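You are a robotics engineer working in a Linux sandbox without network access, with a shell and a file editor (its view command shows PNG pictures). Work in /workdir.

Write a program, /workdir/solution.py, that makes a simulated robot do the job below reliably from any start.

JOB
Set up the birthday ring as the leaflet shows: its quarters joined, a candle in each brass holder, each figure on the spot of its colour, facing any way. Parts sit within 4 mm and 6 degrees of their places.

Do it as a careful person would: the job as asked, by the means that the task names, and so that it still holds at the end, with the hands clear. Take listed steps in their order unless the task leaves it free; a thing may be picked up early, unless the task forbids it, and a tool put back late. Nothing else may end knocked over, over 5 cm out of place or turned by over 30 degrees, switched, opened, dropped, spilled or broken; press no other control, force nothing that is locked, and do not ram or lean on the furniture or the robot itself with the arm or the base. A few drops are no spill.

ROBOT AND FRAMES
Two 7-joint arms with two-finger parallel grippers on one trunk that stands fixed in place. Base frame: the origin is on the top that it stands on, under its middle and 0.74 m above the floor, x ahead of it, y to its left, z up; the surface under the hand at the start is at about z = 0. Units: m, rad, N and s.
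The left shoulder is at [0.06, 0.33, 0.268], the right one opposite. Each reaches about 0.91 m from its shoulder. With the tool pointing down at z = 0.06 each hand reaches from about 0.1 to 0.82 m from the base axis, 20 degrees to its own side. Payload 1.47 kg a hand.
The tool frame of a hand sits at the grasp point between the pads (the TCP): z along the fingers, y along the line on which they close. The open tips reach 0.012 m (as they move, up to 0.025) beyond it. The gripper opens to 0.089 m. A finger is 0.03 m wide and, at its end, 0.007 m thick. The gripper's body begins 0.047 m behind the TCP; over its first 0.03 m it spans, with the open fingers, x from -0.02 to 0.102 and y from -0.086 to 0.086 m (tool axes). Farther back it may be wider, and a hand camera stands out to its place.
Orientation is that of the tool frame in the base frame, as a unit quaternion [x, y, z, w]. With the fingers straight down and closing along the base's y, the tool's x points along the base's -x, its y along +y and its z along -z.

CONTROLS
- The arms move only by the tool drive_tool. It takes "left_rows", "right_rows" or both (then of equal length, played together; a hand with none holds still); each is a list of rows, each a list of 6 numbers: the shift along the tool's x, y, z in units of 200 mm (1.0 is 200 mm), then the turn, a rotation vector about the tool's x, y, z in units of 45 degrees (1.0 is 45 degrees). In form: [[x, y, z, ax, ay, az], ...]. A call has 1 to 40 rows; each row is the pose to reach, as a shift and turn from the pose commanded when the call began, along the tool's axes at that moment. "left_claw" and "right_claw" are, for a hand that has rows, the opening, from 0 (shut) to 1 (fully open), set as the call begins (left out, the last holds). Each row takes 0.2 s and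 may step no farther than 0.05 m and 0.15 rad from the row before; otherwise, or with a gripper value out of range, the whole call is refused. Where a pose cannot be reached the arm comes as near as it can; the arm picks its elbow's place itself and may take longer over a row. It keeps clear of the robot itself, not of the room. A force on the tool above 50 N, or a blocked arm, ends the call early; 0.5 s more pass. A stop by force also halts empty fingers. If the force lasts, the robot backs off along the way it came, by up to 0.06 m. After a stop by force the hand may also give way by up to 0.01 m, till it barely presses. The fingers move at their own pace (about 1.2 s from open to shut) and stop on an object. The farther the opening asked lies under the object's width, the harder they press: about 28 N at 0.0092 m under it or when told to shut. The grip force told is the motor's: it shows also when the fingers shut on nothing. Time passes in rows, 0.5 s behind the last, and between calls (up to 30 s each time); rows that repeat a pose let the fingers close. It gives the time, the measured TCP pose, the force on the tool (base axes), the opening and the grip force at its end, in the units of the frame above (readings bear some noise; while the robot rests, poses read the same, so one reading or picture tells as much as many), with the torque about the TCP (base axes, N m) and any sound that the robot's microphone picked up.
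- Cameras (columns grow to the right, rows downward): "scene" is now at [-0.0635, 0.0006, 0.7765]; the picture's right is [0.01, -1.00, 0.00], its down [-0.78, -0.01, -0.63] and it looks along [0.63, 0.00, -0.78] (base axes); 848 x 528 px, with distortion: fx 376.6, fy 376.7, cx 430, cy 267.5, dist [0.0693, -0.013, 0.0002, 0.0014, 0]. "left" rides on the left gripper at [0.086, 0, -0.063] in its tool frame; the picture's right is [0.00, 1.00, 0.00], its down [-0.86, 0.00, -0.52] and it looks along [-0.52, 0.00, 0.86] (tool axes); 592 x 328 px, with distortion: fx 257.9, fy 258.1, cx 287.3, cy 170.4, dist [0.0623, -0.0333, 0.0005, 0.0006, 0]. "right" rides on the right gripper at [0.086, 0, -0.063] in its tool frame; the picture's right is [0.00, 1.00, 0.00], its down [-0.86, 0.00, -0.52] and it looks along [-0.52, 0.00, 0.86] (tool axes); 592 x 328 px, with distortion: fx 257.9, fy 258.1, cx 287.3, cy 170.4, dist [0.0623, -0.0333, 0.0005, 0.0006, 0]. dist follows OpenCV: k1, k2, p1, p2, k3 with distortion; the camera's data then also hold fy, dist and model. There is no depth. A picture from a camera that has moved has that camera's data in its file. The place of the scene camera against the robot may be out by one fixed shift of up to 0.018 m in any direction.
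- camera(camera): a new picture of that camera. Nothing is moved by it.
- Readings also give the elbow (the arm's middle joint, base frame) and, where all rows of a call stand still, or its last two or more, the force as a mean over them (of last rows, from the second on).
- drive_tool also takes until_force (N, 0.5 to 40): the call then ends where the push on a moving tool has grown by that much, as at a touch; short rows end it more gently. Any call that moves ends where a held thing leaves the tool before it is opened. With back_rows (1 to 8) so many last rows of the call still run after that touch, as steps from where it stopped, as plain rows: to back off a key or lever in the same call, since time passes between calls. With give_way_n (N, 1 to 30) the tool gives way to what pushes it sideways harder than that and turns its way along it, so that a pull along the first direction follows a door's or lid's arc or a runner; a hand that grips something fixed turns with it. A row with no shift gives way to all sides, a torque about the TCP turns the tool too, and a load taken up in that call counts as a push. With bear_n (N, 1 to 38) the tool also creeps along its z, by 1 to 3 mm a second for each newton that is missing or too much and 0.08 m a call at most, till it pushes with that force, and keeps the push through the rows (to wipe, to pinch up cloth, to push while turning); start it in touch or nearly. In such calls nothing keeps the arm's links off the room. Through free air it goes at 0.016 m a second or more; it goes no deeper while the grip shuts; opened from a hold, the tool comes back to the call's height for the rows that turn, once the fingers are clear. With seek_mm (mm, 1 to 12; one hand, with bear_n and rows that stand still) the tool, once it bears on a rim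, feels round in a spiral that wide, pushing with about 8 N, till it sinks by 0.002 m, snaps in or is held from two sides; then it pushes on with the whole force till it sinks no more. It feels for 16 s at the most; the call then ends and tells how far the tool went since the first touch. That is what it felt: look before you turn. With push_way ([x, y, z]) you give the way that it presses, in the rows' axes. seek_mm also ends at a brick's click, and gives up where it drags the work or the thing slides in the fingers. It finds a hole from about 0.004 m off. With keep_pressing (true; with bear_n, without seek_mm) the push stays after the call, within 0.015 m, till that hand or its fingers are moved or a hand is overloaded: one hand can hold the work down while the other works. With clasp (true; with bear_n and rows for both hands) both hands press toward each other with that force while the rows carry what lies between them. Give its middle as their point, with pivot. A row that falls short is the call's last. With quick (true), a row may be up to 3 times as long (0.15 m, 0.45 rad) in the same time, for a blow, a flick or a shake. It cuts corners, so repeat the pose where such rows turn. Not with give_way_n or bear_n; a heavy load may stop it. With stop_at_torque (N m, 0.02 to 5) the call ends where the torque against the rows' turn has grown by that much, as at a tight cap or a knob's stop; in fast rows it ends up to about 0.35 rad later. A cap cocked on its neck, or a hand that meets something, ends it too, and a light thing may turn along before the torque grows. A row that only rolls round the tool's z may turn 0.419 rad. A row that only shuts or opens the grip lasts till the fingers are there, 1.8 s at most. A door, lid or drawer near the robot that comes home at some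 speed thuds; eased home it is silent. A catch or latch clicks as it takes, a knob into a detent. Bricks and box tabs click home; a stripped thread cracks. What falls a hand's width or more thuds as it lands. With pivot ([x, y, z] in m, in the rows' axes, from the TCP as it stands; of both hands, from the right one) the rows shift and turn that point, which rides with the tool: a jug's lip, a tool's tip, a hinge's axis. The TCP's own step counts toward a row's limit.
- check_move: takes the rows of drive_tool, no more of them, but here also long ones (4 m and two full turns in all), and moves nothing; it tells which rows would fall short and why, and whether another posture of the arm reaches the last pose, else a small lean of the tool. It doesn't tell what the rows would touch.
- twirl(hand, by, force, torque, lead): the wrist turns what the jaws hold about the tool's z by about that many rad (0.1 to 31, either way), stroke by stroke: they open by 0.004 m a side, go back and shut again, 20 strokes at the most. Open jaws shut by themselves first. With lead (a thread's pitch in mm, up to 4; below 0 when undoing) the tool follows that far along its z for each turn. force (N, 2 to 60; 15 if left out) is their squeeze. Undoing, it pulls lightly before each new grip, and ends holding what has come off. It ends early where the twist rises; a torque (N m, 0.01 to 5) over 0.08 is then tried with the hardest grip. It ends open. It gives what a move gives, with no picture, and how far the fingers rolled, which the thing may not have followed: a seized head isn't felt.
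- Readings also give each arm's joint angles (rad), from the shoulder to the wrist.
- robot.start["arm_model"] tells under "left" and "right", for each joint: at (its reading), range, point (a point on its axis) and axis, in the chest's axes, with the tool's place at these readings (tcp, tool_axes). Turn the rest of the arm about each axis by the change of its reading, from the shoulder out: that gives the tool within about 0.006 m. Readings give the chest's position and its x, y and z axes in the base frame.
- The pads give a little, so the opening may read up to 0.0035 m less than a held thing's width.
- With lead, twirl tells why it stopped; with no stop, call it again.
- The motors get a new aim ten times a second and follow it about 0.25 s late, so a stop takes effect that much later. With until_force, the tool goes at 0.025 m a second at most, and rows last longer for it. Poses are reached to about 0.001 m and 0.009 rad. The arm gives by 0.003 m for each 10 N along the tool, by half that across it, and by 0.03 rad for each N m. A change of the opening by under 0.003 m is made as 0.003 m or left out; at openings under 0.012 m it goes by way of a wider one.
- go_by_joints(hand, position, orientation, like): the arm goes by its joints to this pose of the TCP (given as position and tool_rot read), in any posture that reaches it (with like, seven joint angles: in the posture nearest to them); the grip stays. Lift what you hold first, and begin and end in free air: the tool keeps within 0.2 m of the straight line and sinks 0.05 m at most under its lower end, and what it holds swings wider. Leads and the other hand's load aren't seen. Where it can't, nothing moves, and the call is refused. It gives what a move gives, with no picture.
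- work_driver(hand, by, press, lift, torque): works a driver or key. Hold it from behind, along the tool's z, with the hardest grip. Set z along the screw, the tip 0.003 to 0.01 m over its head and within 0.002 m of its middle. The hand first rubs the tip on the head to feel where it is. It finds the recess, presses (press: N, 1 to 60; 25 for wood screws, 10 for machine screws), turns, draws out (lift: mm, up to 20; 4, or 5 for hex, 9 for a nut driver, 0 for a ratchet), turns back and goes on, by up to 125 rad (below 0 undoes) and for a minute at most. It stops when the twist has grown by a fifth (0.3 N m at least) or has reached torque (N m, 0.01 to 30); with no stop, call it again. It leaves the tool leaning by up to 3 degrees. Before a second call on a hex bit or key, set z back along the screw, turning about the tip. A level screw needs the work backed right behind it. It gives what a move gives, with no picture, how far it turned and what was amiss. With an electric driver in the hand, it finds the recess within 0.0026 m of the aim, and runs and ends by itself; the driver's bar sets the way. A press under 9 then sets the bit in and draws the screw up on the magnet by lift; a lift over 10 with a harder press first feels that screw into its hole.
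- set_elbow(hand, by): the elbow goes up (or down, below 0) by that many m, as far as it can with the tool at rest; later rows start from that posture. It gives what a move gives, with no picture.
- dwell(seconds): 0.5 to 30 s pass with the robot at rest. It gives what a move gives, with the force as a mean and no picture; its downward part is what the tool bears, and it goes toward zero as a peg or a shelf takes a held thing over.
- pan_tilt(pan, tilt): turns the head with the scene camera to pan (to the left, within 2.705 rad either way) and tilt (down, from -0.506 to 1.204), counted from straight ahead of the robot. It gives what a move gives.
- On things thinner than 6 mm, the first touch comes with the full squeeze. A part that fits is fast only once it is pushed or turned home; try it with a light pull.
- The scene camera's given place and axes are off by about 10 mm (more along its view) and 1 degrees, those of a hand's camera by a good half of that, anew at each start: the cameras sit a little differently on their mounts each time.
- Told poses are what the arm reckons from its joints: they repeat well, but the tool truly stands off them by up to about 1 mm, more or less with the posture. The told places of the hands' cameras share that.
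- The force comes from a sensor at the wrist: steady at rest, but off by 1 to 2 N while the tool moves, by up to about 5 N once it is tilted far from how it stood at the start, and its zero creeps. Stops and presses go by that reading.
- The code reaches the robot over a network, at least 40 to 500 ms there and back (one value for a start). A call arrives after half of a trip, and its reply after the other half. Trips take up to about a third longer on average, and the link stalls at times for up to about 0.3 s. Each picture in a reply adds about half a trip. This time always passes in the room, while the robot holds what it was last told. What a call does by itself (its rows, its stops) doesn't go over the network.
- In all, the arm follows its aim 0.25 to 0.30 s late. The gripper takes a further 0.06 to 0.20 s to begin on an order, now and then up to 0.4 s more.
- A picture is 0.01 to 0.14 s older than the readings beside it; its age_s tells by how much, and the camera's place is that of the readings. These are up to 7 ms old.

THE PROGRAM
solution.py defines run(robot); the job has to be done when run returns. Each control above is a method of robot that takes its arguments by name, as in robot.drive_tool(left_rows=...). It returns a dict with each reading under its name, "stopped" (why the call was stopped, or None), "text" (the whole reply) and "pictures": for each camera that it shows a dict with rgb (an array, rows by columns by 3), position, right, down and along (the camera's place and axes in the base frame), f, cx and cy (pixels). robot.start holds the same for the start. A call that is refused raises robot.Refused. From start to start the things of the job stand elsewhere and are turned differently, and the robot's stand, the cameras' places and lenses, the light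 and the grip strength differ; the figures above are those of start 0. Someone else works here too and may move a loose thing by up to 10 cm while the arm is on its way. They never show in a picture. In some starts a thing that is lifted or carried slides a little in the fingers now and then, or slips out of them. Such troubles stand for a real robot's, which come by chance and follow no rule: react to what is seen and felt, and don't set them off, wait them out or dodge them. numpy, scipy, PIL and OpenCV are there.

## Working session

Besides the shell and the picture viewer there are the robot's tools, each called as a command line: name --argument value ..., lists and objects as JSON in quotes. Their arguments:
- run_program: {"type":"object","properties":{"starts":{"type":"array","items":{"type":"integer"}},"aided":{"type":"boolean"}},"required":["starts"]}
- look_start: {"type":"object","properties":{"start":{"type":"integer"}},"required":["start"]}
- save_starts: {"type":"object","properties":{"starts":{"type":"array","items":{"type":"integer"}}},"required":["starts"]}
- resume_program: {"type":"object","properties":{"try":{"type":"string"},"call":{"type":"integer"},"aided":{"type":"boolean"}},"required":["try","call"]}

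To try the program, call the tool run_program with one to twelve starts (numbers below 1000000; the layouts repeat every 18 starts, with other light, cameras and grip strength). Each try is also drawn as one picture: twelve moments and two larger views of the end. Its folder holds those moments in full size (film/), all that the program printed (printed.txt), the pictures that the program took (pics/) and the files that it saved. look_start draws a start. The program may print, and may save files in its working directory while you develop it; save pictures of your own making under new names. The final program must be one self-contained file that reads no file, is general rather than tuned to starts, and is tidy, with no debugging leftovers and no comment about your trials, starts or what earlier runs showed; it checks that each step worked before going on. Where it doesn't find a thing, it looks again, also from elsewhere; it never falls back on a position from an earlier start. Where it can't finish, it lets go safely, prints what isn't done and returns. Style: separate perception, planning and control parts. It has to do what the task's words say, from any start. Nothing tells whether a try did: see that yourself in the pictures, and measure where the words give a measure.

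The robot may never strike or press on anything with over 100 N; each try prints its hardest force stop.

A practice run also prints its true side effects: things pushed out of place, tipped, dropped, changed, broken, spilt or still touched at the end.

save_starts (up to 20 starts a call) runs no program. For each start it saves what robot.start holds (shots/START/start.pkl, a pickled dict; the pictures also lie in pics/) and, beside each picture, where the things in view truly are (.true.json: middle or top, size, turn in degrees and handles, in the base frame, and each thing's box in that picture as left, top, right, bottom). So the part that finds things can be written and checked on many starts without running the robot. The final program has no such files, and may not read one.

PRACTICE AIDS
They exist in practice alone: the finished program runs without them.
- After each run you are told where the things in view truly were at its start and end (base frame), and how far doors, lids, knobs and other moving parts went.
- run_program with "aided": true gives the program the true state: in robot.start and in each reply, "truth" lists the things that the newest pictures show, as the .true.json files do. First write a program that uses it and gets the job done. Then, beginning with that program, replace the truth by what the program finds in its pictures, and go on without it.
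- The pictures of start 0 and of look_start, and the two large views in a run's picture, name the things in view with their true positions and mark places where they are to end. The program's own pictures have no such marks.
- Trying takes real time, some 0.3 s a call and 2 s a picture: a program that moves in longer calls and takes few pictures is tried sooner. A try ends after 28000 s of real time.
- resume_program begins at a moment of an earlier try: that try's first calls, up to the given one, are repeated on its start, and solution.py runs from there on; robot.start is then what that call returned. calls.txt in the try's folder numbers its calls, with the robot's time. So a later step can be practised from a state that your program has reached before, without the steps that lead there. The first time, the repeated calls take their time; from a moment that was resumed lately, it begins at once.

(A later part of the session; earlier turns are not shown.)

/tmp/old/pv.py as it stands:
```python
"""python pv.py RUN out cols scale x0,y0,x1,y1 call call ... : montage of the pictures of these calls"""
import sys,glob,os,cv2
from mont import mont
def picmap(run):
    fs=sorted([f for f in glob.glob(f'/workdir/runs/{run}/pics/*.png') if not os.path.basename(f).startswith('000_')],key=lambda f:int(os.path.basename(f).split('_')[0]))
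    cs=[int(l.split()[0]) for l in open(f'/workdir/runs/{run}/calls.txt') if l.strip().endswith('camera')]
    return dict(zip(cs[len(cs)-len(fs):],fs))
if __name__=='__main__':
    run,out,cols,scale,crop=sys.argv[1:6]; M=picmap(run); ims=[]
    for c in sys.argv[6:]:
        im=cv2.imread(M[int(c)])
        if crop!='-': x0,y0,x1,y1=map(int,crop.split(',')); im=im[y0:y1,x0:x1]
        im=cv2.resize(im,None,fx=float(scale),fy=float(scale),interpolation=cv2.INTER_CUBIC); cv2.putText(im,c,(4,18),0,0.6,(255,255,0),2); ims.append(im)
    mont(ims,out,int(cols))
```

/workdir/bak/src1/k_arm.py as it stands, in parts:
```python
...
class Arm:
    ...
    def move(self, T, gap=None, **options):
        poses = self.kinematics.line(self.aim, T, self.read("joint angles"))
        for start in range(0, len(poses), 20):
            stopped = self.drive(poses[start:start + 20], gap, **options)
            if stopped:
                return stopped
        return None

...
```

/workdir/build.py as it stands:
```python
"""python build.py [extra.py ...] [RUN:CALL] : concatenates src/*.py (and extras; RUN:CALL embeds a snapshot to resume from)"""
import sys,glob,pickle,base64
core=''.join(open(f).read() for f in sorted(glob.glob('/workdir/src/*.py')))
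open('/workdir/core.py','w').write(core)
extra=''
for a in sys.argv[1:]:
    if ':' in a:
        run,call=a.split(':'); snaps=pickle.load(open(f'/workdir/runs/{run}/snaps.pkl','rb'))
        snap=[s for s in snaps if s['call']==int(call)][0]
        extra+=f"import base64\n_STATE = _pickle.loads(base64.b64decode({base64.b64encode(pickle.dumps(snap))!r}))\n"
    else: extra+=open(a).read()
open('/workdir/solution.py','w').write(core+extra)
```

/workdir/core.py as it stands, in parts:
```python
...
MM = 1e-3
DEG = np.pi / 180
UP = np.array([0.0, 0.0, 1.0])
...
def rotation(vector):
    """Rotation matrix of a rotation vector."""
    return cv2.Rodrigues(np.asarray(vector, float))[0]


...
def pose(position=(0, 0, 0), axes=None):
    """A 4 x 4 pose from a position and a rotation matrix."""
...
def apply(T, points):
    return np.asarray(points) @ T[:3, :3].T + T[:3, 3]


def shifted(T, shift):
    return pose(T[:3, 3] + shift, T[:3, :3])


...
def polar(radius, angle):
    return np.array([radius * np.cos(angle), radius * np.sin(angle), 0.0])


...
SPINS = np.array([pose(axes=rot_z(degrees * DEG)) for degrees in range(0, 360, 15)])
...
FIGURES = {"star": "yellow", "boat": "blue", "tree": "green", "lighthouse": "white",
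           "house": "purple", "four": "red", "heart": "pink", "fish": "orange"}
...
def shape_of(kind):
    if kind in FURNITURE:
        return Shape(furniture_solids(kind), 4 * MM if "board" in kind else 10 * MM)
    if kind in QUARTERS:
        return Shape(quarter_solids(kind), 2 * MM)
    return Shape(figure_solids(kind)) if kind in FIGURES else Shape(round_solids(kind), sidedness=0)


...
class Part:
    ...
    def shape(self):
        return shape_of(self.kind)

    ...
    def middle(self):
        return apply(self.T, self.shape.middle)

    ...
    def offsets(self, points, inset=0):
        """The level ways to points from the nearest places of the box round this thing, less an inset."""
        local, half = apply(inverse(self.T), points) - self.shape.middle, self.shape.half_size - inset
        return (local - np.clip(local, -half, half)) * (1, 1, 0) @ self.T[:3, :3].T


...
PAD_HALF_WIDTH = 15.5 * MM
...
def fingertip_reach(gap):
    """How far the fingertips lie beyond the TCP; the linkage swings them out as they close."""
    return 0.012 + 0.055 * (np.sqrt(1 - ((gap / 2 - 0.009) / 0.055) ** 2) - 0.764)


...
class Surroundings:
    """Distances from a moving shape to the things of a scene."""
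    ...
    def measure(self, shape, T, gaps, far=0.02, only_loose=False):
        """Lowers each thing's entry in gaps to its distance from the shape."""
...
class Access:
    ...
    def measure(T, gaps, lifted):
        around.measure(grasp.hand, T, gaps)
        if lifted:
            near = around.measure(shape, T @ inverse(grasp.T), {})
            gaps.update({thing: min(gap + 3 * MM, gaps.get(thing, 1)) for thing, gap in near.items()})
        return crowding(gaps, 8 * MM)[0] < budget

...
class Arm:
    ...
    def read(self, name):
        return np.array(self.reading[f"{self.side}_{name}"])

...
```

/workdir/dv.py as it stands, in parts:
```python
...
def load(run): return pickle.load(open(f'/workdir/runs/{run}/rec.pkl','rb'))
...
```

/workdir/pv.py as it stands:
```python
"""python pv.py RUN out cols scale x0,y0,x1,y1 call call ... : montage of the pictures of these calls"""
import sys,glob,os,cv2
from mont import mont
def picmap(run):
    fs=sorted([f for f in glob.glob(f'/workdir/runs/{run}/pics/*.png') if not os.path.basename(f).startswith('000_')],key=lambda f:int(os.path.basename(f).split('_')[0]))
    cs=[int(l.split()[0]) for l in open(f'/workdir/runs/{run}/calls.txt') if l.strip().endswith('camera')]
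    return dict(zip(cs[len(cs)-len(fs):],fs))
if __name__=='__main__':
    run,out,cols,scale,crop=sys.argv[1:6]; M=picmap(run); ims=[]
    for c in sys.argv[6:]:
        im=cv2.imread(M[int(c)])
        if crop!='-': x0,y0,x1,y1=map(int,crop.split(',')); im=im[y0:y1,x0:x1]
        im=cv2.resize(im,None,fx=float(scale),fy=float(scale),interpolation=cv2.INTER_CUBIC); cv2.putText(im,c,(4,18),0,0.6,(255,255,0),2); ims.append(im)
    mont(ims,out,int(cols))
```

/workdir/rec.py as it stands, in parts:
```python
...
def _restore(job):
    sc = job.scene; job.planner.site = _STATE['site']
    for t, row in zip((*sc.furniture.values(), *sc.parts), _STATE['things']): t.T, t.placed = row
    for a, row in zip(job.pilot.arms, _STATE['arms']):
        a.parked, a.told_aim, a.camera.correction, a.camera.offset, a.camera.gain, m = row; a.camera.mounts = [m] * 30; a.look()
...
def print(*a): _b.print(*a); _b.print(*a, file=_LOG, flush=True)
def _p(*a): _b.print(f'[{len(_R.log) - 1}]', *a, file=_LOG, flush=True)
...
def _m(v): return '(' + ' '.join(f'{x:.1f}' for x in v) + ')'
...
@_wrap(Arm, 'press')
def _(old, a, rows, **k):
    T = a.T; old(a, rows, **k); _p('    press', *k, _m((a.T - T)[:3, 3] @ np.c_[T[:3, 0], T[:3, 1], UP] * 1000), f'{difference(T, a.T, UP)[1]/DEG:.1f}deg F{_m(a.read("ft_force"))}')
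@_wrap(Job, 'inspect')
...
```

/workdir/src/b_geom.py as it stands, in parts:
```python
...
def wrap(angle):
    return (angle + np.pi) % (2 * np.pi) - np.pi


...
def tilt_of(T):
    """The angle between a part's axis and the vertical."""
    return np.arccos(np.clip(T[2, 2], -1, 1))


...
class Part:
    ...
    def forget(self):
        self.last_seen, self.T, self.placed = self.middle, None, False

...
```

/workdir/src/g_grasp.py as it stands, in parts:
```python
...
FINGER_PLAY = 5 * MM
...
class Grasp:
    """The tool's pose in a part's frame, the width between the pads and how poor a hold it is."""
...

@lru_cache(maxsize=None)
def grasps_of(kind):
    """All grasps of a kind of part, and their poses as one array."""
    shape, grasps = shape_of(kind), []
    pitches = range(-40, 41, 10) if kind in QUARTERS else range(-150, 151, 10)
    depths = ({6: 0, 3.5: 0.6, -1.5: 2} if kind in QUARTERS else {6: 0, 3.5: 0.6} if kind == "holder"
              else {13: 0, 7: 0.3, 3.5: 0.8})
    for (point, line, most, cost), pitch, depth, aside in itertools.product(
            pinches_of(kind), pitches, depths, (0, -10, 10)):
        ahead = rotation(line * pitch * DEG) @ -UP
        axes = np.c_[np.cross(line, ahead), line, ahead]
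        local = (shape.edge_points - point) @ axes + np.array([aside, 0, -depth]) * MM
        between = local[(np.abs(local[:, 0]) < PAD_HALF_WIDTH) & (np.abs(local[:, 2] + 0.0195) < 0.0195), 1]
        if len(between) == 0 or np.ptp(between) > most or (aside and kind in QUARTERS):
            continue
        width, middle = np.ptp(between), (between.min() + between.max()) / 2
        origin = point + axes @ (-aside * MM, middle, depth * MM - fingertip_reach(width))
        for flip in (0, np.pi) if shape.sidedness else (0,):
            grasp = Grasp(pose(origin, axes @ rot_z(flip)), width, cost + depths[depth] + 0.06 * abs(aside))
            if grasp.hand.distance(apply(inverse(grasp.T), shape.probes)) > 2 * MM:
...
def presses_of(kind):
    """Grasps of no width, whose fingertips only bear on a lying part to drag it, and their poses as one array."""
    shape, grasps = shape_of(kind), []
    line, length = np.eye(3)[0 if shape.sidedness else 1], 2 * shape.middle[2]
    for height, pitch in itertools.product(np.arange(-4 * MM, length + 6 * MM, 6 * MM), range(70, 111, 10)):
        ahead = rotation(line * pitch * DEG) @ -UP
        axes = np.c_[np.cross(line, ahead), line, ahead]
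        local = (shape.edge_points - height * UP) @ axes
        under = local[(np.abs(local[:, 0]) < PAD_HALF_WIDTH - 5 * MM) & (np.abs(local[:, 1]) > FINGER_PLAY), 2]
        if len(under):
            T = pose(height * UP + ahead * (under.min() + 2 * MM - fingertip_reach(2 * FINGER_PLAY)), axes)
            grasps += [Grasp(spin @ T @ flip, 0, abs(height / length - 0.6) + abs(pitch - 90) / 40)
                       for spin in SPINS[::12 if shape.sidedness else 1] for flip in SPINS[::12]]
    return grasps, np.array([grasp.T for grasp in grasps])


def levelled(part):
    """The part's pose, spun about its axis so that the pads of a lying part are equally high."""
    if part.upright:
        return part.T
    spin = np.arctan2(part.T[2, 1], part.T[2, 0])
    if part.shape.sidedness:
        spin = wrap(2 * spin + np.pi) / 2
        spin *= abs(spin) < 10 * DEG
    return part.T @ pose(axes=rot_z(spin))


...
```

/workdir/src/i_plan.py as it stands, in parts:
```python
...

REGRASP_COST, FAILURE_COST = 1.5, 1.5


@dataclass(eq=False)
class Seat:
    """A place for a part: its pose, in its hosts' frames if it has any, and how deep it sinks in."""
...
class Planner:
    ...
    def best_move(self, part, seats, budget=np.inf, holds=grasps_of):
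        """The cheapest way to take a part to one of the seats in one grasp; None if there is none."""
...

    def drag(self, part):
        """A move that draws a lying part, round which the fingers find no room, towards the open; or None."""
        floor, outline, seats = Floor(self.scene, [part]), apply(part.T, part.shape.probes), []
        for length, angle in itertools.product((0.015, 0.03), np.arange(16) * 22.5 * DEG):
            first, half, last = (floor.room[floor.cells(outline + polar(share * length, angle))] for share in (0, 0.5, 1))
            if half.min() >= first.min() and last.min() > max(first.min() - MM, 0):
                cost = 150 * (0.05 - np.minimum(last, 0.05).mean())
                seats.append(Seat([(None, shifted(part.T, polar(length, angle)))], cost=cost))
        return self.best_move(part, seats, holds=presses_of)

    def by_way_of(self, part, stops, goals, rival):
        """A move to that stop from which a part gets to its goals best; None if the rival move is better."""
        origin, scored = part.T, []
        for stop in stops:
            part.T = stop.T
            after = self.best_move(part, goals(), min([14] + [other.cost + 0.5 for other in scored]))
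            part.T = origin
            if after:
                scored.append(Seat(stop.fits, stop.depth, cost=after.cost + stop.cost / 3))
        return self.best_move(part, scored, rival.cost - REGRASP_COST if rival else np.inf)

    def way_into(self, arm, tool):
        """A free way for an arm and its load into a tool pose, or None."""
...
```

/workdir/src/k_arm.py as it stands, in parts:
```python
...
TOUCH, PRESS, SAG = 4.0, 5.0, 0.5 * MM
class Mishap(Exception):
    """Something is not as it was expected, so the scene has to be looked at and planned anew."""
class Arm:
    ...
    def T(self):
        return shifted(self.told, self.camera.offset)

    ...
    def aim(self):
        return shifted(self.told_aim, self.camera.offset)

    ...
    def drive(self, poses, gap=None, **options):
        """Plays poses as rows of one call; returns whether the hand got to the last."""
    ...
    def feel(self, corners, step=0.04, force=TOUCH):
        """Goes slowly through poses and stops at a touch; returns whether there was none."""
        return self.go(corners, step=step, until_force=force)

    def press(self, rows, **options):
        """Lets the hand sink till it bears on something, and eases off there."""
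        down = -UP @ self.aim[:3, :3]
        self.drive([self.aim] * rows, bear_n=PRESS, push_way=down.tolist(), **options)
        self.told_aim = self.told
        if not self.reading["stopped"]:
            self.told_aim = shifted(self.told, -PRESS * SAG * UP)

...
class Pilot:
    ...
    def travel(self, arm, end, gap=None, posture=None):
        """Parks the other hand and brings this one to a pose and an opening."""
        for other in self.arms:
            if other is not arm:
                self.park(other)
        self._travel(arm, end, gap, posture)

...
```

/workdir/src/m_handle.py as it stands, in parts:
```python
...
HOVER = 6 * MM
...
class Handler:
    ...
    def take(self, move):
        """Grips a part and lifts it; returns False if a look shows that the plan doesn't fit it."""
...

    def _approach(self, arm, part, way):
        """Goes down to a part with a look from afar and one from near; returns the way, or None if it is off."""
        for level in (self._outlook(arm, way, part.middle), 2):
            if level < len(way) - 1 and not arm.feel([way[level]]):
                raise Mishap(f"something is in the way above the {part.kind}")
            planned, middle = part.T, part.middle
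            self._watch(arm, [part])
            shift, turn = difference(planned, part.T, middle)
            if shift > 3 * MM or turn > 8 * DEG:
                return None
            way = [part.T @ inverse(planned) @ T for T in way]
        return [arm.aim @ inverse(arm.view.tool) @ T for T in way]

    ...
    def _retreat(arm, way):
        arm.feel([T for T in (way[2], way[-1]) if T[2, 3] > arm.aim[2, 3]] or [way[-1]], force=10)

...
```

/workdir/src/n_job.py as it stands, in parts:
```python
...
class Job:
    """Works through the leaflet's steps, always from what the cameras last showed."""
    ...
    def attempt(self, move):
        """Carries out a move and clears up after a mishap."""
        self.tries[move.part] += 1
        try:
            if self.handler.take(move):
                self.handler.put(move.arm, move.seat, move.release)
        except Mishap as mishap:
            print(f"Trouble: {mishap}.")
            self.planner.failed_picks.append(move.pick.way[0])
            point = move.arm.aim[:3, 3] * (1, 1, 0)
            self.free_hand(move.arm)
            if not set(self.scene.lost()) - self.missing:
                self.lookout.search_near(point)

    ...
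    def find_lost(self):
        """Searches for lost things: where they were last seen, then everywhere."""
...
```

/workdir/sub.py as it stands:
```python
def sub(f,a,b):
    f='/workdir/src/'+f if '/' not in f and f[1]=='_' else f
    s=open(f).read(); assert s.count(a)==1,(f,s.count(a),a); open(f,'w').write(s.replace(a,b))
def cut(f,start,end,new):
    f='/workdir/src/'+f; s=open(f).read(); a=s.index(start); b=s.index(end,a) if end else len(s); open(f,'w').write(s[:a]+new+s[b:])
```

```bash
cd /workdir && python - <<'E'
from sub import sub
s=open('src/i_plan.py').read()
a=s.index('    def drag(self, part):'); b=s.index('    def by_way_of')
new='''    def drag(self, part):
        """A move that draws a part on the table, round which the fingers find no room, towards the open; or None."""
        around, origin = Surroundings(self.scene, [part]), levelled(part)

        def survey(shift):
            """How hemmed in the shifted part is, its least gap, and how near it is to the table's edge."""
            gaps = around.measure(part.shape, shifted(origin, shift), {}, DRAG_ROOM)
            gaps = np.array([DRAG_ROOM] + [gap for thing, gap in gaps.items() if thing is not around.table])
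            edge = np.linalg.norm(around.table.offsets(part.middle + shift, 0.018))
            return 8 * ((1 - gaps / DRAG_ROOM) ** 2).sum(), gaps.min(), edge

        (cost, gap, edge), seats = survey(np.zeros(3)), []
        for angle in np.arange(24) * 15 * DEG if apply(origin, part.shape.corners)[:, 2].min() < 4 * MM else ():
            for length in (0.01, 0.02, 0.03):
                new_cost, new_gap, new_edge = survey(polar(length, angle))
                if new_gap < min(gap, 2 * MM) or new_edge > edge:
                    break
                if new_cost < cost - 0.5:
                    seats.append(Seat([(None, shifted(origin, polar(length, angle)))], cost=new_cost))
        return self.best_move(part, seats, holds=presses_of)

'''
open('src/i_plan.py','w').write(s[:a]+new+s[b:])
sub('i_plan.py','REGRASP_COST, FAILURE_COST = 1.5, 1.5\n','REGRASP_COST, FAILURE_COST = 1.5, 1.5\nDRAG_ROOM = 0.04\n')
sub('g_grasp.py','range(70, 111, 10)','range(50, 131, 10)')
E
python build.py
export OMP_NUM_THREADS=1 OPENBLAS_NUM_THREADS=1
(timeout 500 python t50.py 0,6,7,9,11,18,28,37,41,55,56,65,66,86 0 holder v > v/h.txt 2>&1 &) ; timeout 500 python t50.py 0,2,7,11,12,30,31,34,35,36,37,42,53 0 figure v > v/f.txt 2>&1; sleep 120; cat v/h.txt v/f.txt | grep -v "FINAL\|tilt0"
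```

```text
     holder     l c7.6 (g0.1 p0.8 r0.5) w0 [0.635 0.424 0.043] az10 lean13 -> [0.655 0.424 0.043] az10 lean13 tilt77  out[  0. -51.  75.]
0 123 STUCK 1 holder [0.633 0.424 0.01 ] yaw-170 tree:22 counter:29 peg board:8 9s
     holder     l c7.0 (g0.3 p0.5 r0.0) w0 [0.563 0.137 0.045] az-8 lean3 -> [0.593 0.137 0.045] az-8 lean3 tilt77  out
6 114 ok 3 holder [0.567 0.137 0.01 ] yaw172 blue*:27 red*:8 peg board:19 6s
     holder     l c4.2 (g0.8 p0.4 r0.0) w0 [0.54  0.045 0.041] az-64 lean3 -> [0.54  0.015 0.041] az-64 lean3 tilt77  out
7 125 ok 3 holder [0.534 0.058 0.01 ] yaw116 blue*:1 red*:10 7s
     holder     l c4.0 (g0.3 p0.7 r0.1) w0 [0.718 0.408 0.044] az-53 lean15 -> [0.733 0.394 0.044] az-53 lean15 tilt77  out[-32. -39.  75.]
9 114 ok 3 holder [0.727 0.41  0.01 ] yaw130 peg board:11 8s
     holder     l c7.0 (g0.3 p1.2 r1.6) w0 [0.668 0.374 0.044] az-84 lean15 -> [0.694 0.389 0.044] az-84 lean15 tilt77  out[-48. -16.  75.] put-roll0.69
11 109 ok 3 holder [0.659 0.376 0.01 ] yaw-81 holder:22 peg board:1 6s
     holder     l c8.1 (g0.5 p1.9 r0.0) w0 [0.553 0.131 0.045] az-40 lean3 -> [0.583 0.131 0.045] az-40 lean3 tilt77  out
     holder     l c6.4 (g0.0 p1.2 r0.0) w21 [0.585 0.13  0.031] az-40 lean3 -> [0.485 0.005 0.031] az-135 lean3 tilt77  out
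18 123 ok 4 holder [0.56  0.125 0.01 ] yaw140 blue*:4 red*:5 peg board:24 10s
     holder     l c11.2 (g0.5 p0.4 r0.4) w0 [0.588 0.419 0.043] az-45 lean27 -> [0.608 0.419 0.043] az-45 lean27 tilt77  out[  0. -51.  75.]
     holder     l c10.1 (g1.2 p2.1 r0.1) w21 [0.602 0.428 0.035] az-45 lean27 -> [0.49  0.002 0.035] az-45 lean27 tilt77  out[  0. -51.  75.]
28 119 ok 4 holder [0.593 0.426 0.01 ] yaw135 counter:17 peg board:8 11s
     holder     l c9.0 (g0.3 p0.6 r0.0) w0 [0.551 0.144 0.044] az-64 lean15 -> [0.579 0.137 0.044] az-64 lean15 tilt77  out
     holder     l c7.4 (g0.6 p1.1 r0.1) w21 [0.578 0.132 0.033] az-64 lean15 -> [0.469 0.019 0.033] az-48 lean15 tilt77  out
37 109 ok 4 holder [0.541 0.144 0.01 ] yaw-61 blue*:3 peg board:8 14s
     holder     l c5.7 (g0.8 p1.0 r0.0) w0 [0.522 0.067 0.041] az4 lean3 -> [0.501 0.046 0.041] az4 lean3 tilt77  out
41 119 ok 3 holder [0.536 0.068 0.01 ] yaw4 blue*:6 red*:0 6s
     holder     r c3.8 (g0.4 p1.1 r0.0) w0 [0.561 0.014 0.044] az74 lean3 -> [0.532 0.006 0.044] az74 lean3 tilt77  out
55 125 ok 3 holder [0.562 0.016 0.01 ] yaw74 blue*:5 green*:22 holder*:21 6s
     holder     l c12.0 (g0.8 p1.0 r1.0) w0 [0.45  0.418 0.044] az-141 lean27 -> [0.42  0.418 0.044] az-141 lean27 tilt77  out[ -0. -51.  75.]
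     holder     l c6.1 (g0.3 p1.1 r0.0) w0 [0.406 0.408 0.039] az-140 lean20 -> [0.38  0.393 0.039] az-140 lean20 tilt77  out[ -0. -51.  75.]
     holder     l c8.3 (g0.0 p1.4 r0.2) w21 [0.385 0.407 0.03 ] az-142 lean23 -> [0.48 0.   0.03] az-135 lean23 tilt77  out[ -0. -51.  75.]
56 113 ok 5 holder [0.441 0.422 0.01 ] yaw38 counter:20 peg board:5 17s
     holder     l c8.8 (g0.6 p1.3 r0.0) w0 [0.621 0.15  0.044] az11 lean16 -> [0.595 0.135 0.044] az11 lean16 tilt77  out
65 110 ok 3 holder [0.628 0.161 0.01 ] yaw-164 boat:22 holder:17 peg board:0 6s
     holder     l c2.8 (g0.3 p0.2 r0.1) w0 [0.718 0.368 0.045] az83 lean3 -> [0.739 0.347 0.045] az83 lean3 tilt77  out[-50.  -9.  75.]
66 125 ok 3 holder [0.719 0.372 0.01 ] yaw-97 peg board:8 5s
     holder     l c2.9 (g0.3 p1.0 r0.0) w0 [0.6   0.106 0.045] az-42 lean3 -> [0.629 0.114 0.045] az-42 lean3 tilt77  out
86 125 ok 3 holder [0.597 0.109 0.01 ] yaw-42 blue*:6 6s
holder 1 of 14 0 117s
     four       l c3.3 (g0.0 p0.0 r0.1) w0 [0.725 0.256 0.037] az-91 lean5 -> [0.74  0.282 0.037] az-91 lean5 tilt95  out[-51.  -0.  75.]
0 123 ok 3 four [0.724 0.245 0.009] yaw89 peg board:8 5s
2 123 STUCK 0 tree [0.536 0.423 0.009] yaw-22 counter:17 peg board:3 5s
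     four       r c22.3 (g0.9 p1.2 r0.0) w0 [0.435 0.139 0.04 ] az-174 lean5 -> [0.405 0.139 0.04 ] az-174 lean5 tilt95  out
     four       l c15.4 (g0.6 p0.5 r0.0) w0 [0.428 0.142 0.044] az6 lean5 -> [0.398 0.142 0.044] az6 lean5 tilt95  out
     four       l c9.4 (g0.2 p0.3 r0.0) w0 [0.41  0.143 0.042] az6 lean5 -> [0.38  0.143 0.042] az6 lean5 tilt95  out
     four       l c10.6 (g1.8 p0.2 r0.2) w36 [0.388 0.144 0.026] az6 lean5 -> [ 0.5   -0.002  0.026] az-90 lean5 tilt95  out
7 125 ok 6 four [0.477 0.144 0.009] yaw6 blue*:18 red*:3 star*:9 holder*:26 candle:19 peg board:5 11s
     boat       l c2.7 (g0.0 p0.0 r0.0) w0 [0.613 0.065 0.037] az-65 lean5 -> [0.643 0.065 0.037] az-65 lean5 tilt95  out
     boat       l c10.8 (g1.8 p0.1 r0.1) w40 [0.636 0.079 0.027] az-65 lean5 -> [0.643 0.097 0.027] az135 lean5 tilt95  out[-51.  -0.  75.]
11 109 ok 4 boat [0.608 0.075 0.009] yaw-65 blue*:5 7s
     lighthouse l c6.0 (g0.5 p1.0 r0.0) w0 [0.541 0.056 0.044] az-29 lean5 -> [0.526 0.03  0.044] az-29 lean5 tilt95  out
12 119 ok 3 lighthouse [0.529 0.063 0.009] yaw151 blue*:5 red*:5 star*:19 holder*:18 6s
     boat       r c15.5 (g0.6 p0.2 r0.0) w0 [0.518 0.032 0.04 ] az28 lean5 -> [0.499 0.037 0.04 ] az28 lean5 tilt95  out
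     boat       r c12.6 (g2.4 p1.5 r0.2) w40 [0.511 0.044 0.026] az28 lean5 -> [0.46  0.037 0.026] az-90 lean5 tilt95  out
30 109 ok 4 boat [0.546 0.047 0.009] yaw28 blue*:3 green*:8 holder*:11 7s
     fish       l c5.7 (g0.3 p0.3 r0.0) w0 [0.489 0.05  0.037] az-14 lean5 -> [0.468 0.029 0.037] az-14 lean5 tilt95  out
     fish       r c12.0 (g1.8 p0.2 r1.1) w40 [0.477 0.027 0.026] az-14 lean5 -> [ 0.564 -0.26   0.035] az0 lean5 tilt95  out
31 117 ok 4 fish [0.514 0.044 0.01 ] yaw166 blue*:4 red*:14 star*:26 tree*:28 lighthouse*:25 holder*:13 7s
     star       r c9.5 (g0.1 p0.0 r0.0) w0 [0.517 0.058 0.038] az47 lean5 -> [0.517 0.028 0.038] az47 lean5 tilt95  out
34 108 ok 3 star [0.516 0.057 0.01 ] yaw47 blue*:1 red*:2 holder*:26 2s
     tree       l c5.3 (g0.2 p0.6 r0.0) w0 [0.458 0.077 0.042] az1 lean5 -> [0.466 0.048 0.042] az1 lean5 tilt95  out
     tree       l c10.7 (g1.8 p0.1 r0.1) w37 [0.469 0.048 0.027] az1 lean5 -> [0.467 0.027 0.027] az45 lean5 tilt95  out
35 109 ok 4 tree [0.452 0.077 0.009] yaw-179 blue*:4 red*:7 star*:21 holder*:22 12s
     boat       l c19.6 (g0.7 p0.1 r0.1) w0 [0.589 0.12  0.041] az4 lean5 -> [0.607 0.11  0.041] az4 lean5 tilt95  out
     boat       l c16.3 (g0.6 p0.2 r0.6) w0 [0.601 0.109 0.04 ] az4 lean5 -> [0.608 0.102 0.04 ] az4 lean5 tilt95  out
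36 113 STUCK 2 boat [0.553 0.117 0.009] yaw-176 blue*:2 red*:6 star*:20 heart:27 holder*:8 peg board:29 6s
37 109 STUCK 0 four [0.486 0.097 0.009] yaw29 blue*:3 red*:7 star*:25 lighthouse*:-0 holder*:8 4s
     heart      r c1.4 (g0.0 p0.0 r0.0) w0 [ 0.632 -0.105  0.038] az4 lean5 -> [ 0.632 -0.075  0.038] az4 lean5 tilt95  out[-51.  -0.  75.]
42 109 ok 3 heart [ 0.642 -0.105  0.01 ] yaw-176 quarter board:2 7s
     star       r c8.8 (g0.1 p0.6 r0.0) w0 [0.479 0.06  0.038] az25 lean5 -> [0.471 0.031 0.038] az25 lean5 tilt95  out
53 122 ok 3 star [0.478 0.06  0.01 ] yaw25 blue*:15 red*:2 yellow*:27 holder*:17 4s
figure 3 of 13 2,36,37 83s
```

```bash
cd /workdir && python - <<'E'
from sub import sub
sub('m_handle.py','''    def _approach(self, arm, part, way):''','''    def drag(self, move):
        """Bears on a lying part with the fingertips and draws it along the table; it is then looked for anew."""
        arm, part, way = move.arm, move.part, move.pick.way
        shift = (move.release.way[0] - way[0])[:3, 3]
        self.pilot.travel(arm, way[-1], move.grasp.opening, move.pick.posture)
        try:
            way = self._approach(arm, part, way)
            if way:
                if not arm.feel([shifted(way[0], HOVER * UP)]) or arm.feel([shifted(way[0], -3 * MM * UP)], 2 * MM):
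                    raise Mishap(f"the fingertips did not meet the {part.kind} where they should")
                arm.press(10, shift, until_force=12)
                part.T, way = shifted(part.T, shift), move.release.way
                part.forget()
        finally:
            self._retreat(arm, way or move.pick.way)

    def _approach(self, arm, part, way):''')
sub('k_arm.py','''    def press(self, rows, **options):
        """Lets the hand sink till it bears on something, and eases off there."""
        down = -UP @ self.aim[:3, :3]
        self.drive([self.aim] * rows, bear_n=PRESS, push_way=down.tolist(), **options)
''','''    def press(self, rows, shift=(0, 0, 0), **options):
        """Lets the hand sink till it bears on something, while it makes a shift, and eases off there."""
        down = -UP @ self.aim[:3, :3]
        self.drive([shifted(self.aim, part) for part in np.linspace(0, shift, rows + 1)[1:]],
                   bear_n=PRESS, push_way=down.tolist(), **options)
''')
sub('n_job.py','''            if self.handler.take(move):''','''            if not move.grasp.width:
                self.handler.drag(move)
            elif self.handler.take(move):''')
E
sed -i 's/def _(old, a, rows, \*\*k):/def _(old, a, rows, *sh, **k):/; s/T = a.T; old(a, rows, \*\*k)/T = a.T; old(a, rows, *sh, **k)/' rec.py
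cat > x_drag.py <<'E'
def _exp(job):
    _restore(job); sc=job.scene
    lying=[p for p in sc.parts if not p.upright]
    _p('lying',[(p.kind,p.middle) for p in lying])
    for p in lying:
        for rel in (0,90,225,315,180):
            if p.T is None: _p('RES lost'); break
            axis=np.arctan2(p.T[1,2],p.T[0,2]); o=levelled(p); around=Surroundings(sc,[p]); m=None
            for extra in (0,180):
                sh=polar(0.025,axis+(rel+extra)*DEG)
                gaps=[g for s in (0.5,1) for t,g in around.measure(p.shape,shifted(o,s*sh),{}).items() if t.kind!='table']
                if min(gaps)>0.002 and np.linalg.norm(around.table.offsets(p.middle+sh,0.04))==0:
                    m=job.planner.best_move(p,[Seat([(None,shifted(o,sh))])],holds=presses_of)
                    if m and not m.blockers: break
                    m=None
            if not m: _p('RES no move',p.kind,rel); continue
            before=p.middle; job.attempt(m); job.find_lost()
            if p.T is not None: _p('RES',p.kind,rel+extra,'wanted',_m(sh*1000),'got',_m((p.middle-before)*1000),'turn',round(wrap(np.arctan2(p.T[1,2],p.T[0,2])-axis)/DEG),'tilt',round(tilt_of(p.T)/DEG))
Job.build=_exp
E
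grep -n "def shifted" -A4 src/b_geom.py; python sm.py 026_start114 | head -8; python build.py rec.py x_drag.py 026_start114:61 && python -c "import solution"
```

```text
44:def shifted(T, shift):
45-    return pose(T[:3, 3] + shift, T[:3, :3])
46-
47-
48-def turned(T, vector, about):
== 026_start114
    [62] FIND 17 views 154s lighthouse:0.71
[62] MOVE holder l c2.8 (g0.0 p0.2 r0.0) w21 [0.638 0.124 0.03] az-100 lean25 -> [0.626 0.104 0.035] az-15 lean50 tilt0 t=91
[82] MOVE boat l c7.1 (g2.4 p0.1 r0.4) w40 [0.472 0.112 0.029] az90 lean45 -> [0.575 -0.201 0.042] az105 lean50 tilt0 t=163
[145] MOVE green r c0.7 (g0.0 p0.1 r0.0) w50 [0.686 -0.152 0.035] az79 lean5 -> [0.486 -0.108 0.027] az179 lean0 FINAL t=291
    [161] !! draw off at 19.0 False (0.0 0.0 0.0) (-0.1 0.3 -0.3)
    [161] lower 19.0 of 20 gap 0.0512 off (-0.3 0.1)
    [166] !! stopped in row 2 (right hand): it sank and bears again, or is held from two sides; the commanded pose is now the measured oneTraceback (most recent call last):
  File "/workdir/build.py", line 9, in <module>
    snap=[s for s in snaps if s['call']==int(call)][0]
         ~~~~~~~~~~~~~~~~~~~~~~~~~~~~~~~~~~~~~~~~~~^^^
IndexError: list index out of range
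```

```bash
cd /workdir && python build.py rec.py x_drag.py 026_start114:62 && python -c "import solution"
```

```text
(no output)
```

resume_program --try "026_start114" --call 62

```text
start 114: the program ran to its end; ended at 465 s after 205 calls; force stops 0; side effects: none; picture: runs/032_start114/film.png
truly, at the start (base frame, m): blue ring quarter middle [0.429, -0.02, 0.01], turned -104.0 degrees; green ring quarter middle [0.696, -0.157, 0.019], turned 79.0 degrees; yellow ring quarter middle [0.462, -0.275, 0.019], turned 90.0 degrees; red ring quarter middle [0.646, -0.345, 0.019], turned -164.0 degrees; brass candle holder middle [0.671, 0.192, 0.021], turned 90.0 degrees; beeswax candle middle [0.449, 0.192, 0.05], turned 90.0 degrees; brass candle holder middle [0.641, 0.139, 0.01], turned 173.0 degrees; beeswax candle middle [0.449, 0.254, 0.05], turned 90.0 degrees; brass candle holder middle [0.711, 0.381, 0.015], turned -139.0 degrees; beeswax candle middle [0.449, 0.316, 0.05], turned 90.0 degrees; brass candle holder middle [0.715, 0.193, 0.015], turned 70.0 degrees; beeswax candle middle [0.449, 0.378, 0.05], turned 90.0 degrees; wooden number four middle [0.523, 0.254, 0.042], turned 90.0 degrees; wooden sailing boat middle [0.471, 0.11, 0.009], turned 1.0 degrees; wooden fish middle [0.523, 0.378, 0.032], turned 90.0 degrees; wooden lighthouse middle [0.597, 0.316, 0.044], turned 90.0 degrees
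truly, at the end (base frame, m): blue ring quarter middle [0.429, -0.02, 0.01], turned -104.0 degrees; green ring quarter middle [0.696, -0.157, 0.019], turned 79.0 degrees; yellow ring quarter middle [0.462, -0.275, 0.019], turned 90.0 degrees; red ring quarter middle [0.646, -0.345, 0.019], turned -164.0 degrees; brass candle holder middle [0.671, 0.192, 0.021], turned 90.0 degrees; beeswax candle middle [0.449, 0.192, 0.05], turned 90.0 degrees; brass candle holder middle [0.618, 0.121, 0.01], turned 168.0 degrees; beeswax candle middle [0.449, 0.254, 0.05], turned 90.0 degrees; brass candle holder middle [0.711, 0.381, 0.015], turned -139.0 degrees; beeswax candle middle [0.449, 0.316, 0.05], turned 90.0 degrees; brass candle holder middle [0.715, 0.193, 0.015], turned 70.0 degrees; beeswax candle middle [0.449, 0.378, 0.05], turned 90.0 degrees; wooden number four middle [0.523, 0.254, 0.042], turned 90.0 degrees; wooden sailing boat middle [0.468, 0.112, 0.009], turned 3.0 degrees; wooden fish middle [0.523, 0.378, 0.032], turned 90.0 degrees; wooden lighthouse middle [0.597, 0.316, 0.044], turned 90.0 degrees
Trouble: the fingertips did not meet the holder where they should.
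Trouble: the fingertips did not meet the holder where they should.
Not in place: blue quarter, red quarter, green quarter, yellow quarter, star, boat, tree, lighthouse, house, four, heart, fish, holder, holder, holder, holder, candle, candle, candle, candle.
268 calls, 56 pictures, 540s real, cpu 11s
```

```bash
cd /workdir; grep -v "sweep\|refit" runs/032_start114/log.txt | cut -c1-230
```

```text
[65] lying [('boat', array([0.4721, 0.1106, 0.0094])), ('holder', array([0.641 , 0.1397, 0.0108]))]
[65] MOVE boat l c1.1 (g0.1 p0.0 r0.6) w0 [0.472 0.106 0.038] az-90 lean5 -> [0.472 0.081 0.038] az-90 lean5 tilt95 t=93
[75]     press until_force (15.2 0.3 -1.7) 0.3deg F(-0.6 -0.8 0.9)
[88] FIND 4 views 1s boat:0.85@[0.471 0.113 0.009]/94
[88] RES boat 0 wanted (0.1 -25.0 0.0) got (-1.0 2.4 -0.1) turn 0 tilt 94
[88] MOVE boat l c0.7 (g0.0 p0.0 r0.0) w0 [0.476 0.102 0.037] az-89 lean11 -> [0.501 0.103 0.037] az-89 lean11 tilt94 t=137
[98]     press until_force (0.2 -25.2 -4.7) 0.2deg F(-1.4 -0.9 3.5)
[112] FIND 4 views 1s boat:0.84@[0.47  0.113 0.009]/94
[112] RES boat 90 wanted (25.0 0.2 0.0) got (-1.1 -0.4 -0.0) turn 1 tilt 94
[112] MOVE boat l c0.7 (g0.0 p0.0 r0.0) w0 [0.476 0.102 0.037] az-88 lean12 -> [0.494 0.085 0.037] az-88 lean12 tilt94 t=181
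[122]     press until_force (17.5 -16.7 -4.6) 0.3deg F(-1.1 0.6 2.6)
[136] FIND 4 views 0s boat:0.84@[0.469 0.112 0.009]/94
[136] RES boat 405 wanted (18.3 -17.1 0.0) got (-1.0 -0.7 -0.3) turn 0 tilt 94
[136] RES no move boat 315
[136] MOVE boat l c0.6 (g0.1 p0.0 r0.1) w0 [0.469 0.113 0.038] az-88 lean4 -> [0.47  0.088 0.038] az-88 lean4 tilt94 t=224
[146]     press until_force (25.3 -0.3 -2.2) 0.3deg F(-1.2 1.7 4.6)
[159] FIND 4 views 0s boat:0.84@[0.469 0.112 0.009]/94
[159] RES boat 360 wanted (0.8 -25.0 0.0) got (-0.4 -0.1 0.3) turn 0 tilt 94
[159] MOVE holder l c0.8 (g0.3 p0.0 r0.0) w0 [0.641 0.137 0.045] az-100 lean5 -> [0.636 0.113 0.045] az-100 lean5 tilt75 t=267
[170]     press until_force (23.6 -1.4 0.0) 0.4deg F(-0.4 1.8 5.5)
[182] FIND 4 views 0s holder:0.82@[0.637 0.119 0.01 ]/75
[182] RES holder 0 wanted (-4.5 -24.6 0.0) got (-3.7 -20.4 -0.5) turn 0 tilt 75
[182] MOVE holder l c0.8 (g0.3 p0.0 r0.0) w0 [0.637 0.117 0.045] az-100 lean5 -> [0.661 0.112 0.045] az-100 lean5 tilt75 t=311
Trouble: the fingertips did not meet the holder where they should.
[203] RES holder 90 wanted (24.6 -4.5 0.0) got (0.4 0.6 0.1) turn 0 tilt 75
[203] MOVE holder l c0.9 (g0.3 p0.0 r0.0) w0 [0.637 0.118 0.045] az80 lean5 -> [0.623 0.138 0.045] az80 lean5 tilt75 t=350
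[211]     press until_force (17.4 -16.4 -0.7) 0.5deg F(0.1 -2.0 5.4)
[224] FIND 4 views 0s holder:0.80@[0.623 0.142 0.01 ]/75
[224] RES holder 225 wanted (-14.3 20.5 0.0) got (-14.2 22.5 -0.0) turn -1 tilt 75
[224] MOVE holder l c0.8 (g0.3 p0.0 r0.0) w0 [0.623 0.14  0.045] az-101 lean5 -> [0.602 0.126 0.045] az-101 lean5 tilt75 t=387
Trouble: the fingertips did not meet the holder where they should.
[243] RES holder 315 wanted (-20.8 -13.8 0.0) got (0.5 1.4 -0.3) turn 0 tilt 76
[243] MOVE holder l c0.9 (g0.3 p0.0 r0.0) w0 [0.623 0.141 0.045] az78 lean4 -> [0.618 0.117 0.045] az78 lean4 tilt76 t=420
[251]     press until_force (-23.7 1.2 -0.1) 0.3deg F(-0.1 1.8 4.5)
[264] FIND 4 views 1s holder:0.81@[0.619 0.121 0.011]/89
[264] RES holder 360 wanted (-5.1 -24.5 0.0) got (-5.2 -22.6 0.5) turn 0 tilt 89
Not in place: blue quarter, red quarter, green quarter, yellow quarter, star, boat, tree, lighthouse, house, four, heart, fish, holder, holder, holder, holder, candle, candle, candle, candle.
268 calls, 56 pictures, 540s real, cpu 11s
```

```bash
cd /workdir && python - <<'E'
from dv import *
import dv
log=load('032_start114')
for lo,hi in ((66,78),(92,100),(186,192),(228,234)):
  for i in range(lo,hi):
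    n,kw,r=log[i]
    if n=='camera': print(i,'camera'); continue
    print(i,n,np.round(r['left_position'],4),r['left_finger_gap'],r['left_ft_force'],r['stopped'],{k:v for k,v in kw.items() if k in('until_force','bear_n')},len(kw.get('left_rows',[])))
  print()
E
python pv.py 032_start114 v/a.png 2 1.1 - $(python -c "
from pv import picmap
M=picmap('032_start114'); print(*[c for c in sorted(M) if 68<=c<=74 or 93<=c<=97 or 164<=c<=168][:6])")
```

```text
66 go_by_joints [0.4986 0.2193 0.1728] 0.0888 [-0.6, -0.4, 0.3] None {} 0
67 go_by_joints [0.4898 0.1609 0.154 ] 0.0888 [-0.3, -0.3, 0.2] None {} 0
68 go_by_joints [0.4718 0.1033 0.1345] 0.0888 [-0.7, 0.0, -0.1] None {} 0
69 drive_tool [0.4718 0.1035 0.1344] 0.0092 [-0.6, 0.1, 0.1] None {} 1
70 camera
71 drive_tool [0.4722 0.1036 0.0626] 0.0096 [-0.2, -0.3, 0.6] None {'until_force': 4.0} 2
72 camera
73 drive_tool [0.4728 0.1047 0.0438] 0.0096 [-0.2, -0.3, 0.4] None {'until_force': 4.0} 1
74 drive_tool [0.473  0.1043 0.0406] 0.0096 [-0.7, -0.1, 0.6] stopped in row 4 (left hand): the force on the tool changed by as much as was asked; the commanded pose now lies on the row's line, as far along as the tool got {'until_force': 4.0} 5
75 drive_tool [0.4728 0.0892 0.0389] 0.0096 [-0.6, -0.8, 0.9] stopped in row 8 (left hand): the force on the tool changed by as much as was asked; the commanded pose now lies on the row's line, as far along as the tool got {'bear_n': 5.0, 'until_force': 12} 10
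76 drive_tool [0.4723 0.0797 0.1342] 0.0096 [-0.6, -0.2, 0.1] None {'until_force': 10} 3
77 go_by_joints [0.4716 0.0829 0.151 ] 0.0096 [-0.1, -0.3, 0.2] None {} 0

92 drive_tool [0.4761 0.1008 0.1335] 0.01 [-0.5, -0.5, 0.2] None {} 1
93 camera
94 drive_tool [0.4773 0.1005 0.0614] 0.01 [-0.6, -0.3, 0.4] None {'until_force': 4.0} 2
95 camera
96 drive_tool [0.4763 0.1013 0.0437] 0.01 [-0.6, -0.2, 0.3] None {'until_force': 4.0} 1
97 drive_tool [0.4769 0.1007 0.0399] 0.0104 [-0.3, -0.1, 0.8] stopped in row 4 (left hand): the force on the tool changed by as much as was asked; the commanded pose now lies on the row's line, as far along as the tool got {'until_force': 4.0} 5
98 drive_tool [0.5017 0.101  0.0352] 0.0104 [-1.4, -0.9, 3.5] None {'bear_n': 5.0, 'until_force': 12} 10
99 drive_tool [0.5005 0.101  0.1347] 0.01 [-0.4, -0.3, 0.0] None {'until_force': 10} 3

186 drive_tool [0.6364 0.1146 0.1412] 0.0104 [-0.5, 0.0, -0.2] None {} 1
187 camera
188 drive_tool [0.6361 0.1159 0.0686] 0.0104 [-0.6, 0.1, -0.1] None {'until_force': 4.0} 2
189 camera
190 drive_tool [0.6366 0.1164 0.051 ] 0.0104 [-0.5, -0.4, 0.4] None {'until_force': 4.0} 1
191 drive_tool [0.6369 0.1157 0.0443] 0.0108 [-1.7, 0.1, 3.9] None {'until_force': 4.0} 5

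228 drive_tool [0.6224 0.1386 0.0686] 0.01 [-0.2, -0.1, 0.3] None {'until_force': 4.0} 2
229 camera
230 drive_tool [0.6226 0.1394 0.0513] 0.01 [-0.3, 0.0, 0.8] None {'until_force': 4.0} 1
231 drive_tool [0.623  0.1389 0.0446] 0.01 [-1.2, -0.5, 3.6] None {'until_force': 4.0} 5
232 drive_tool [0.6225 0.1399 0.1422] 0.01 [-0.3, -0.1, 0.1] None {'until_force': 10} 3
233 go_by_joints [0.6226 0.14   0.1504] 0.01 [-0.3, -0.4, 0.4] None {} 0
```

View /workdir/v/a.png

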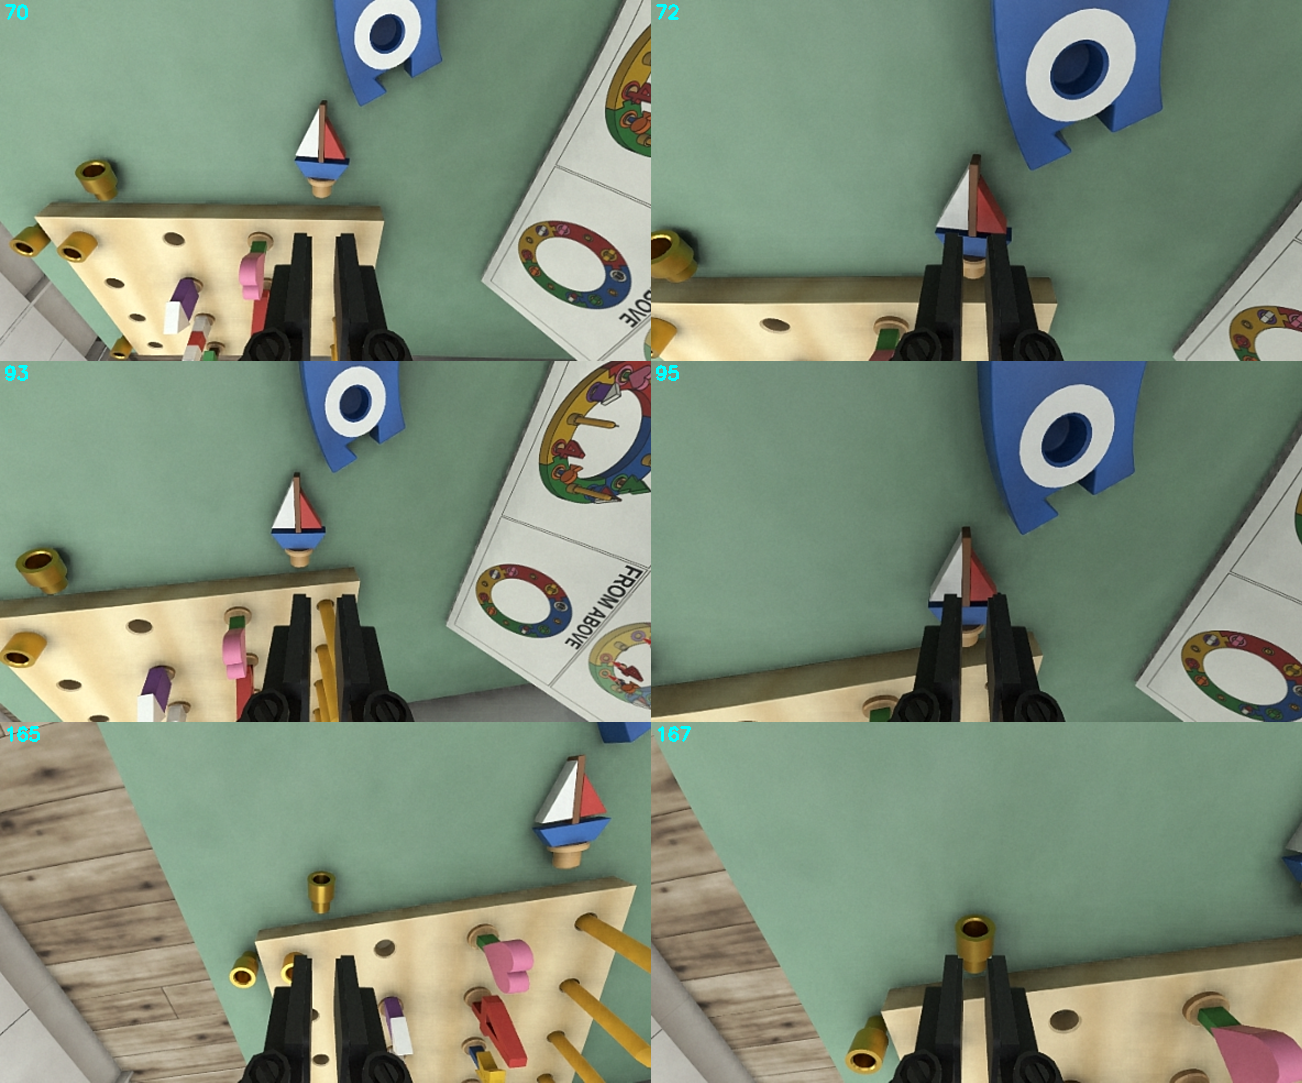

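```bash
cd /workdir && python - <<'E'
from sub import sub
s=open('src/g_grasp.py').read()
a=s.index('@lru_cache(maxsize=None)\ndef presses_of'); b=s.index('def levelled')
new='''@lru_cache(maxsize=None)
def presses_of(kind):
    """Grasps of no width that drag a lying part, with the fingertips astride its round end, and their poses."""
    shape, grasps = shape_of(kind), []
    line, length = np.eye(3)[0 if shape.sidedness else 1], 2 * shape.middle[2]
    heights = (-5 * MM, -2 * MM) if kind in FIGURES else np.arange(-4 * MM, length + 6 * MM, 6 * MM)
    for height, pitch in itertools.product(heights, range(50, 131, 10)):
        ahead = rotation(line * pitch * DEG) @ -UP
        axes = np.c_[np.cross(line, ahead), line, ahead]
        local = (shape.edge_points - height * UP) @ axes
        under = local[(np.abs(local[:, 0]) < PAD_HALF_WIDTH - 5 * MM) & (np.abs(local[:, 1]) > FINGER_PLAY), 2]
        if len(under):
            T = pose(height * UP + ahead * (under.min() + 2 * MM - fingertip_reach(2 * FINGER_PLAY)), axes)
            grasps += [Grasp(spin @ T @ flip, 0, abs(height / length - 0.6) + abs(pitch - 90) / 40)
                       for spin in SPINS[::12 if shape.sidedness else 1] for flip in SPINS[::12]]
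    return grasps, np.array([grasp.T for grasp in grasps])


'''
open('src/g_grasp.py','w').write(s[:a]+new+s[b:])
sub('m_handle.py','arm.feel([shifted(way[0], -3 * MM * UP)], 2 * MM)','arm.feel([shifted(way[0], -HOVER * UP)], 2 * MM)')
E
sed -i 's/for rel in (0,90,225,315,180):/for rel in ((0,90,180,270,315,135) if p.kind!="holder" else (90,270,315)):/' x_drag.py
python build.py rec.py x_drag.py 026_start114:62 && python -c "import solution"
```

```text
(no output)
```

resume_program --try "026_start114" --call 62

```text
start 114: the program ran to its end; ended at 483 s after 209 calls; force stops 0; side effects: none; picture: runs/033_start114/film.png
truly, at the start (base frame, m): blue ring quarter middle [0.429, -0.02, 0.01], turned -104.0 degrees; green ring quarter middle [0.696, -0.157, 0.019], turned 79.0 degrees; yellow ring quarter middle [0.462, -0.275, 0.019], turned 90.0 degrees; red ring quarter middle [0.646, -0.345, 0.019], turned -164.0 degrees; brass candle holder middle [0.671, 0.192, 0.021], turned 90.0 degrees; beeswax candle middle [0.449, 0.192, 0.05], turned 90.0 degrees; brass candle holder middle [0.641, 0.139, 0.01], turned 173.0 degrees; beeswax candle middle [0.449, 0.254, 0.05], turned 90.0 degrees; brass candle holder middle [0.711, 0.381, 0.015], turned -139.0 degrees; beeswax candle middle [0.449, 0.316, 0.05], turned 90.0 degrees; brass candle holder middle [0.715, 0.193, 0.015], turned 70.0 degrees; beeswax candle middle [0.449, 0.378, 0.05], turned 90.0 degrees; wooden number four middle [0.523, 0.254, 0.042], turned 90.0 degrees; wooden sailing boat middle [0.471, 0.11, 0.009], turned 1.0 degrees; wooden fish middle [0.523, 0.378, 0.032], turned 90.0 degrees; wooden lighthouse middle [0.597, 0.316, 0.044], turned 90.0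 degrees
truly, at the end (base frame, m): blue ring quarter middle [0.429, -0.02, 0.01], turned -104.0 degrees; green ring quarter middle [0.696, -0.157, 0.019], turned 79.0 degrees; yellow ring quarter middle [0.462, -0.275, 0.019], turned 90.0 degrees; red ring quarter middle [0.646, -0.345, 0.019], turned -164.0 degrees; brass candle holder middle [0.671, 0.192, 0.021], turned 90.0 degrees; beeswax candle middle [0.449, 0.192, 0.05], turned 90.0 degrees; brass candle holder middle [0.62, 0.128, 0.01], turned 170.0 degrees; beeswax candle middle [0.449, 0.254, 0.05], turned 90.0 degrees; brass candle holder middle [0.711, 0.381, 0.015], turned -139.0 degrees; beeswax candle middle [0.449, 0.316, 0.05], turned 90.0 degrees; brass candle holder middle [0.715, 0.193, 0.015], turned 70.0 degrees; beeswax candle middle [0.449, 0.378, 0.05], turned 90.0 degrees; wooden number four middle [0.523, 0.254, 0.042], turned 90.0 degrees; wooden sailing boat middle [0.472, 0.08, 0.009], turned -9.0 degrees; wooden fish middle [0.523, 0.378, 0.032], turned 90.0 degrees; wooden lighthouse middle [0.597, 0.316, 0.044], turned 90.0 degrees
Not in place: blue quarter, red quarter, green quarter, yellow quarter, star, boat, tree, lighthouse, house, four, heart, fish, holder, holder, holder, holder, candle, candle, candle, candle.
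272 calls, 56 pictures, 599s real, cpu 11s
```

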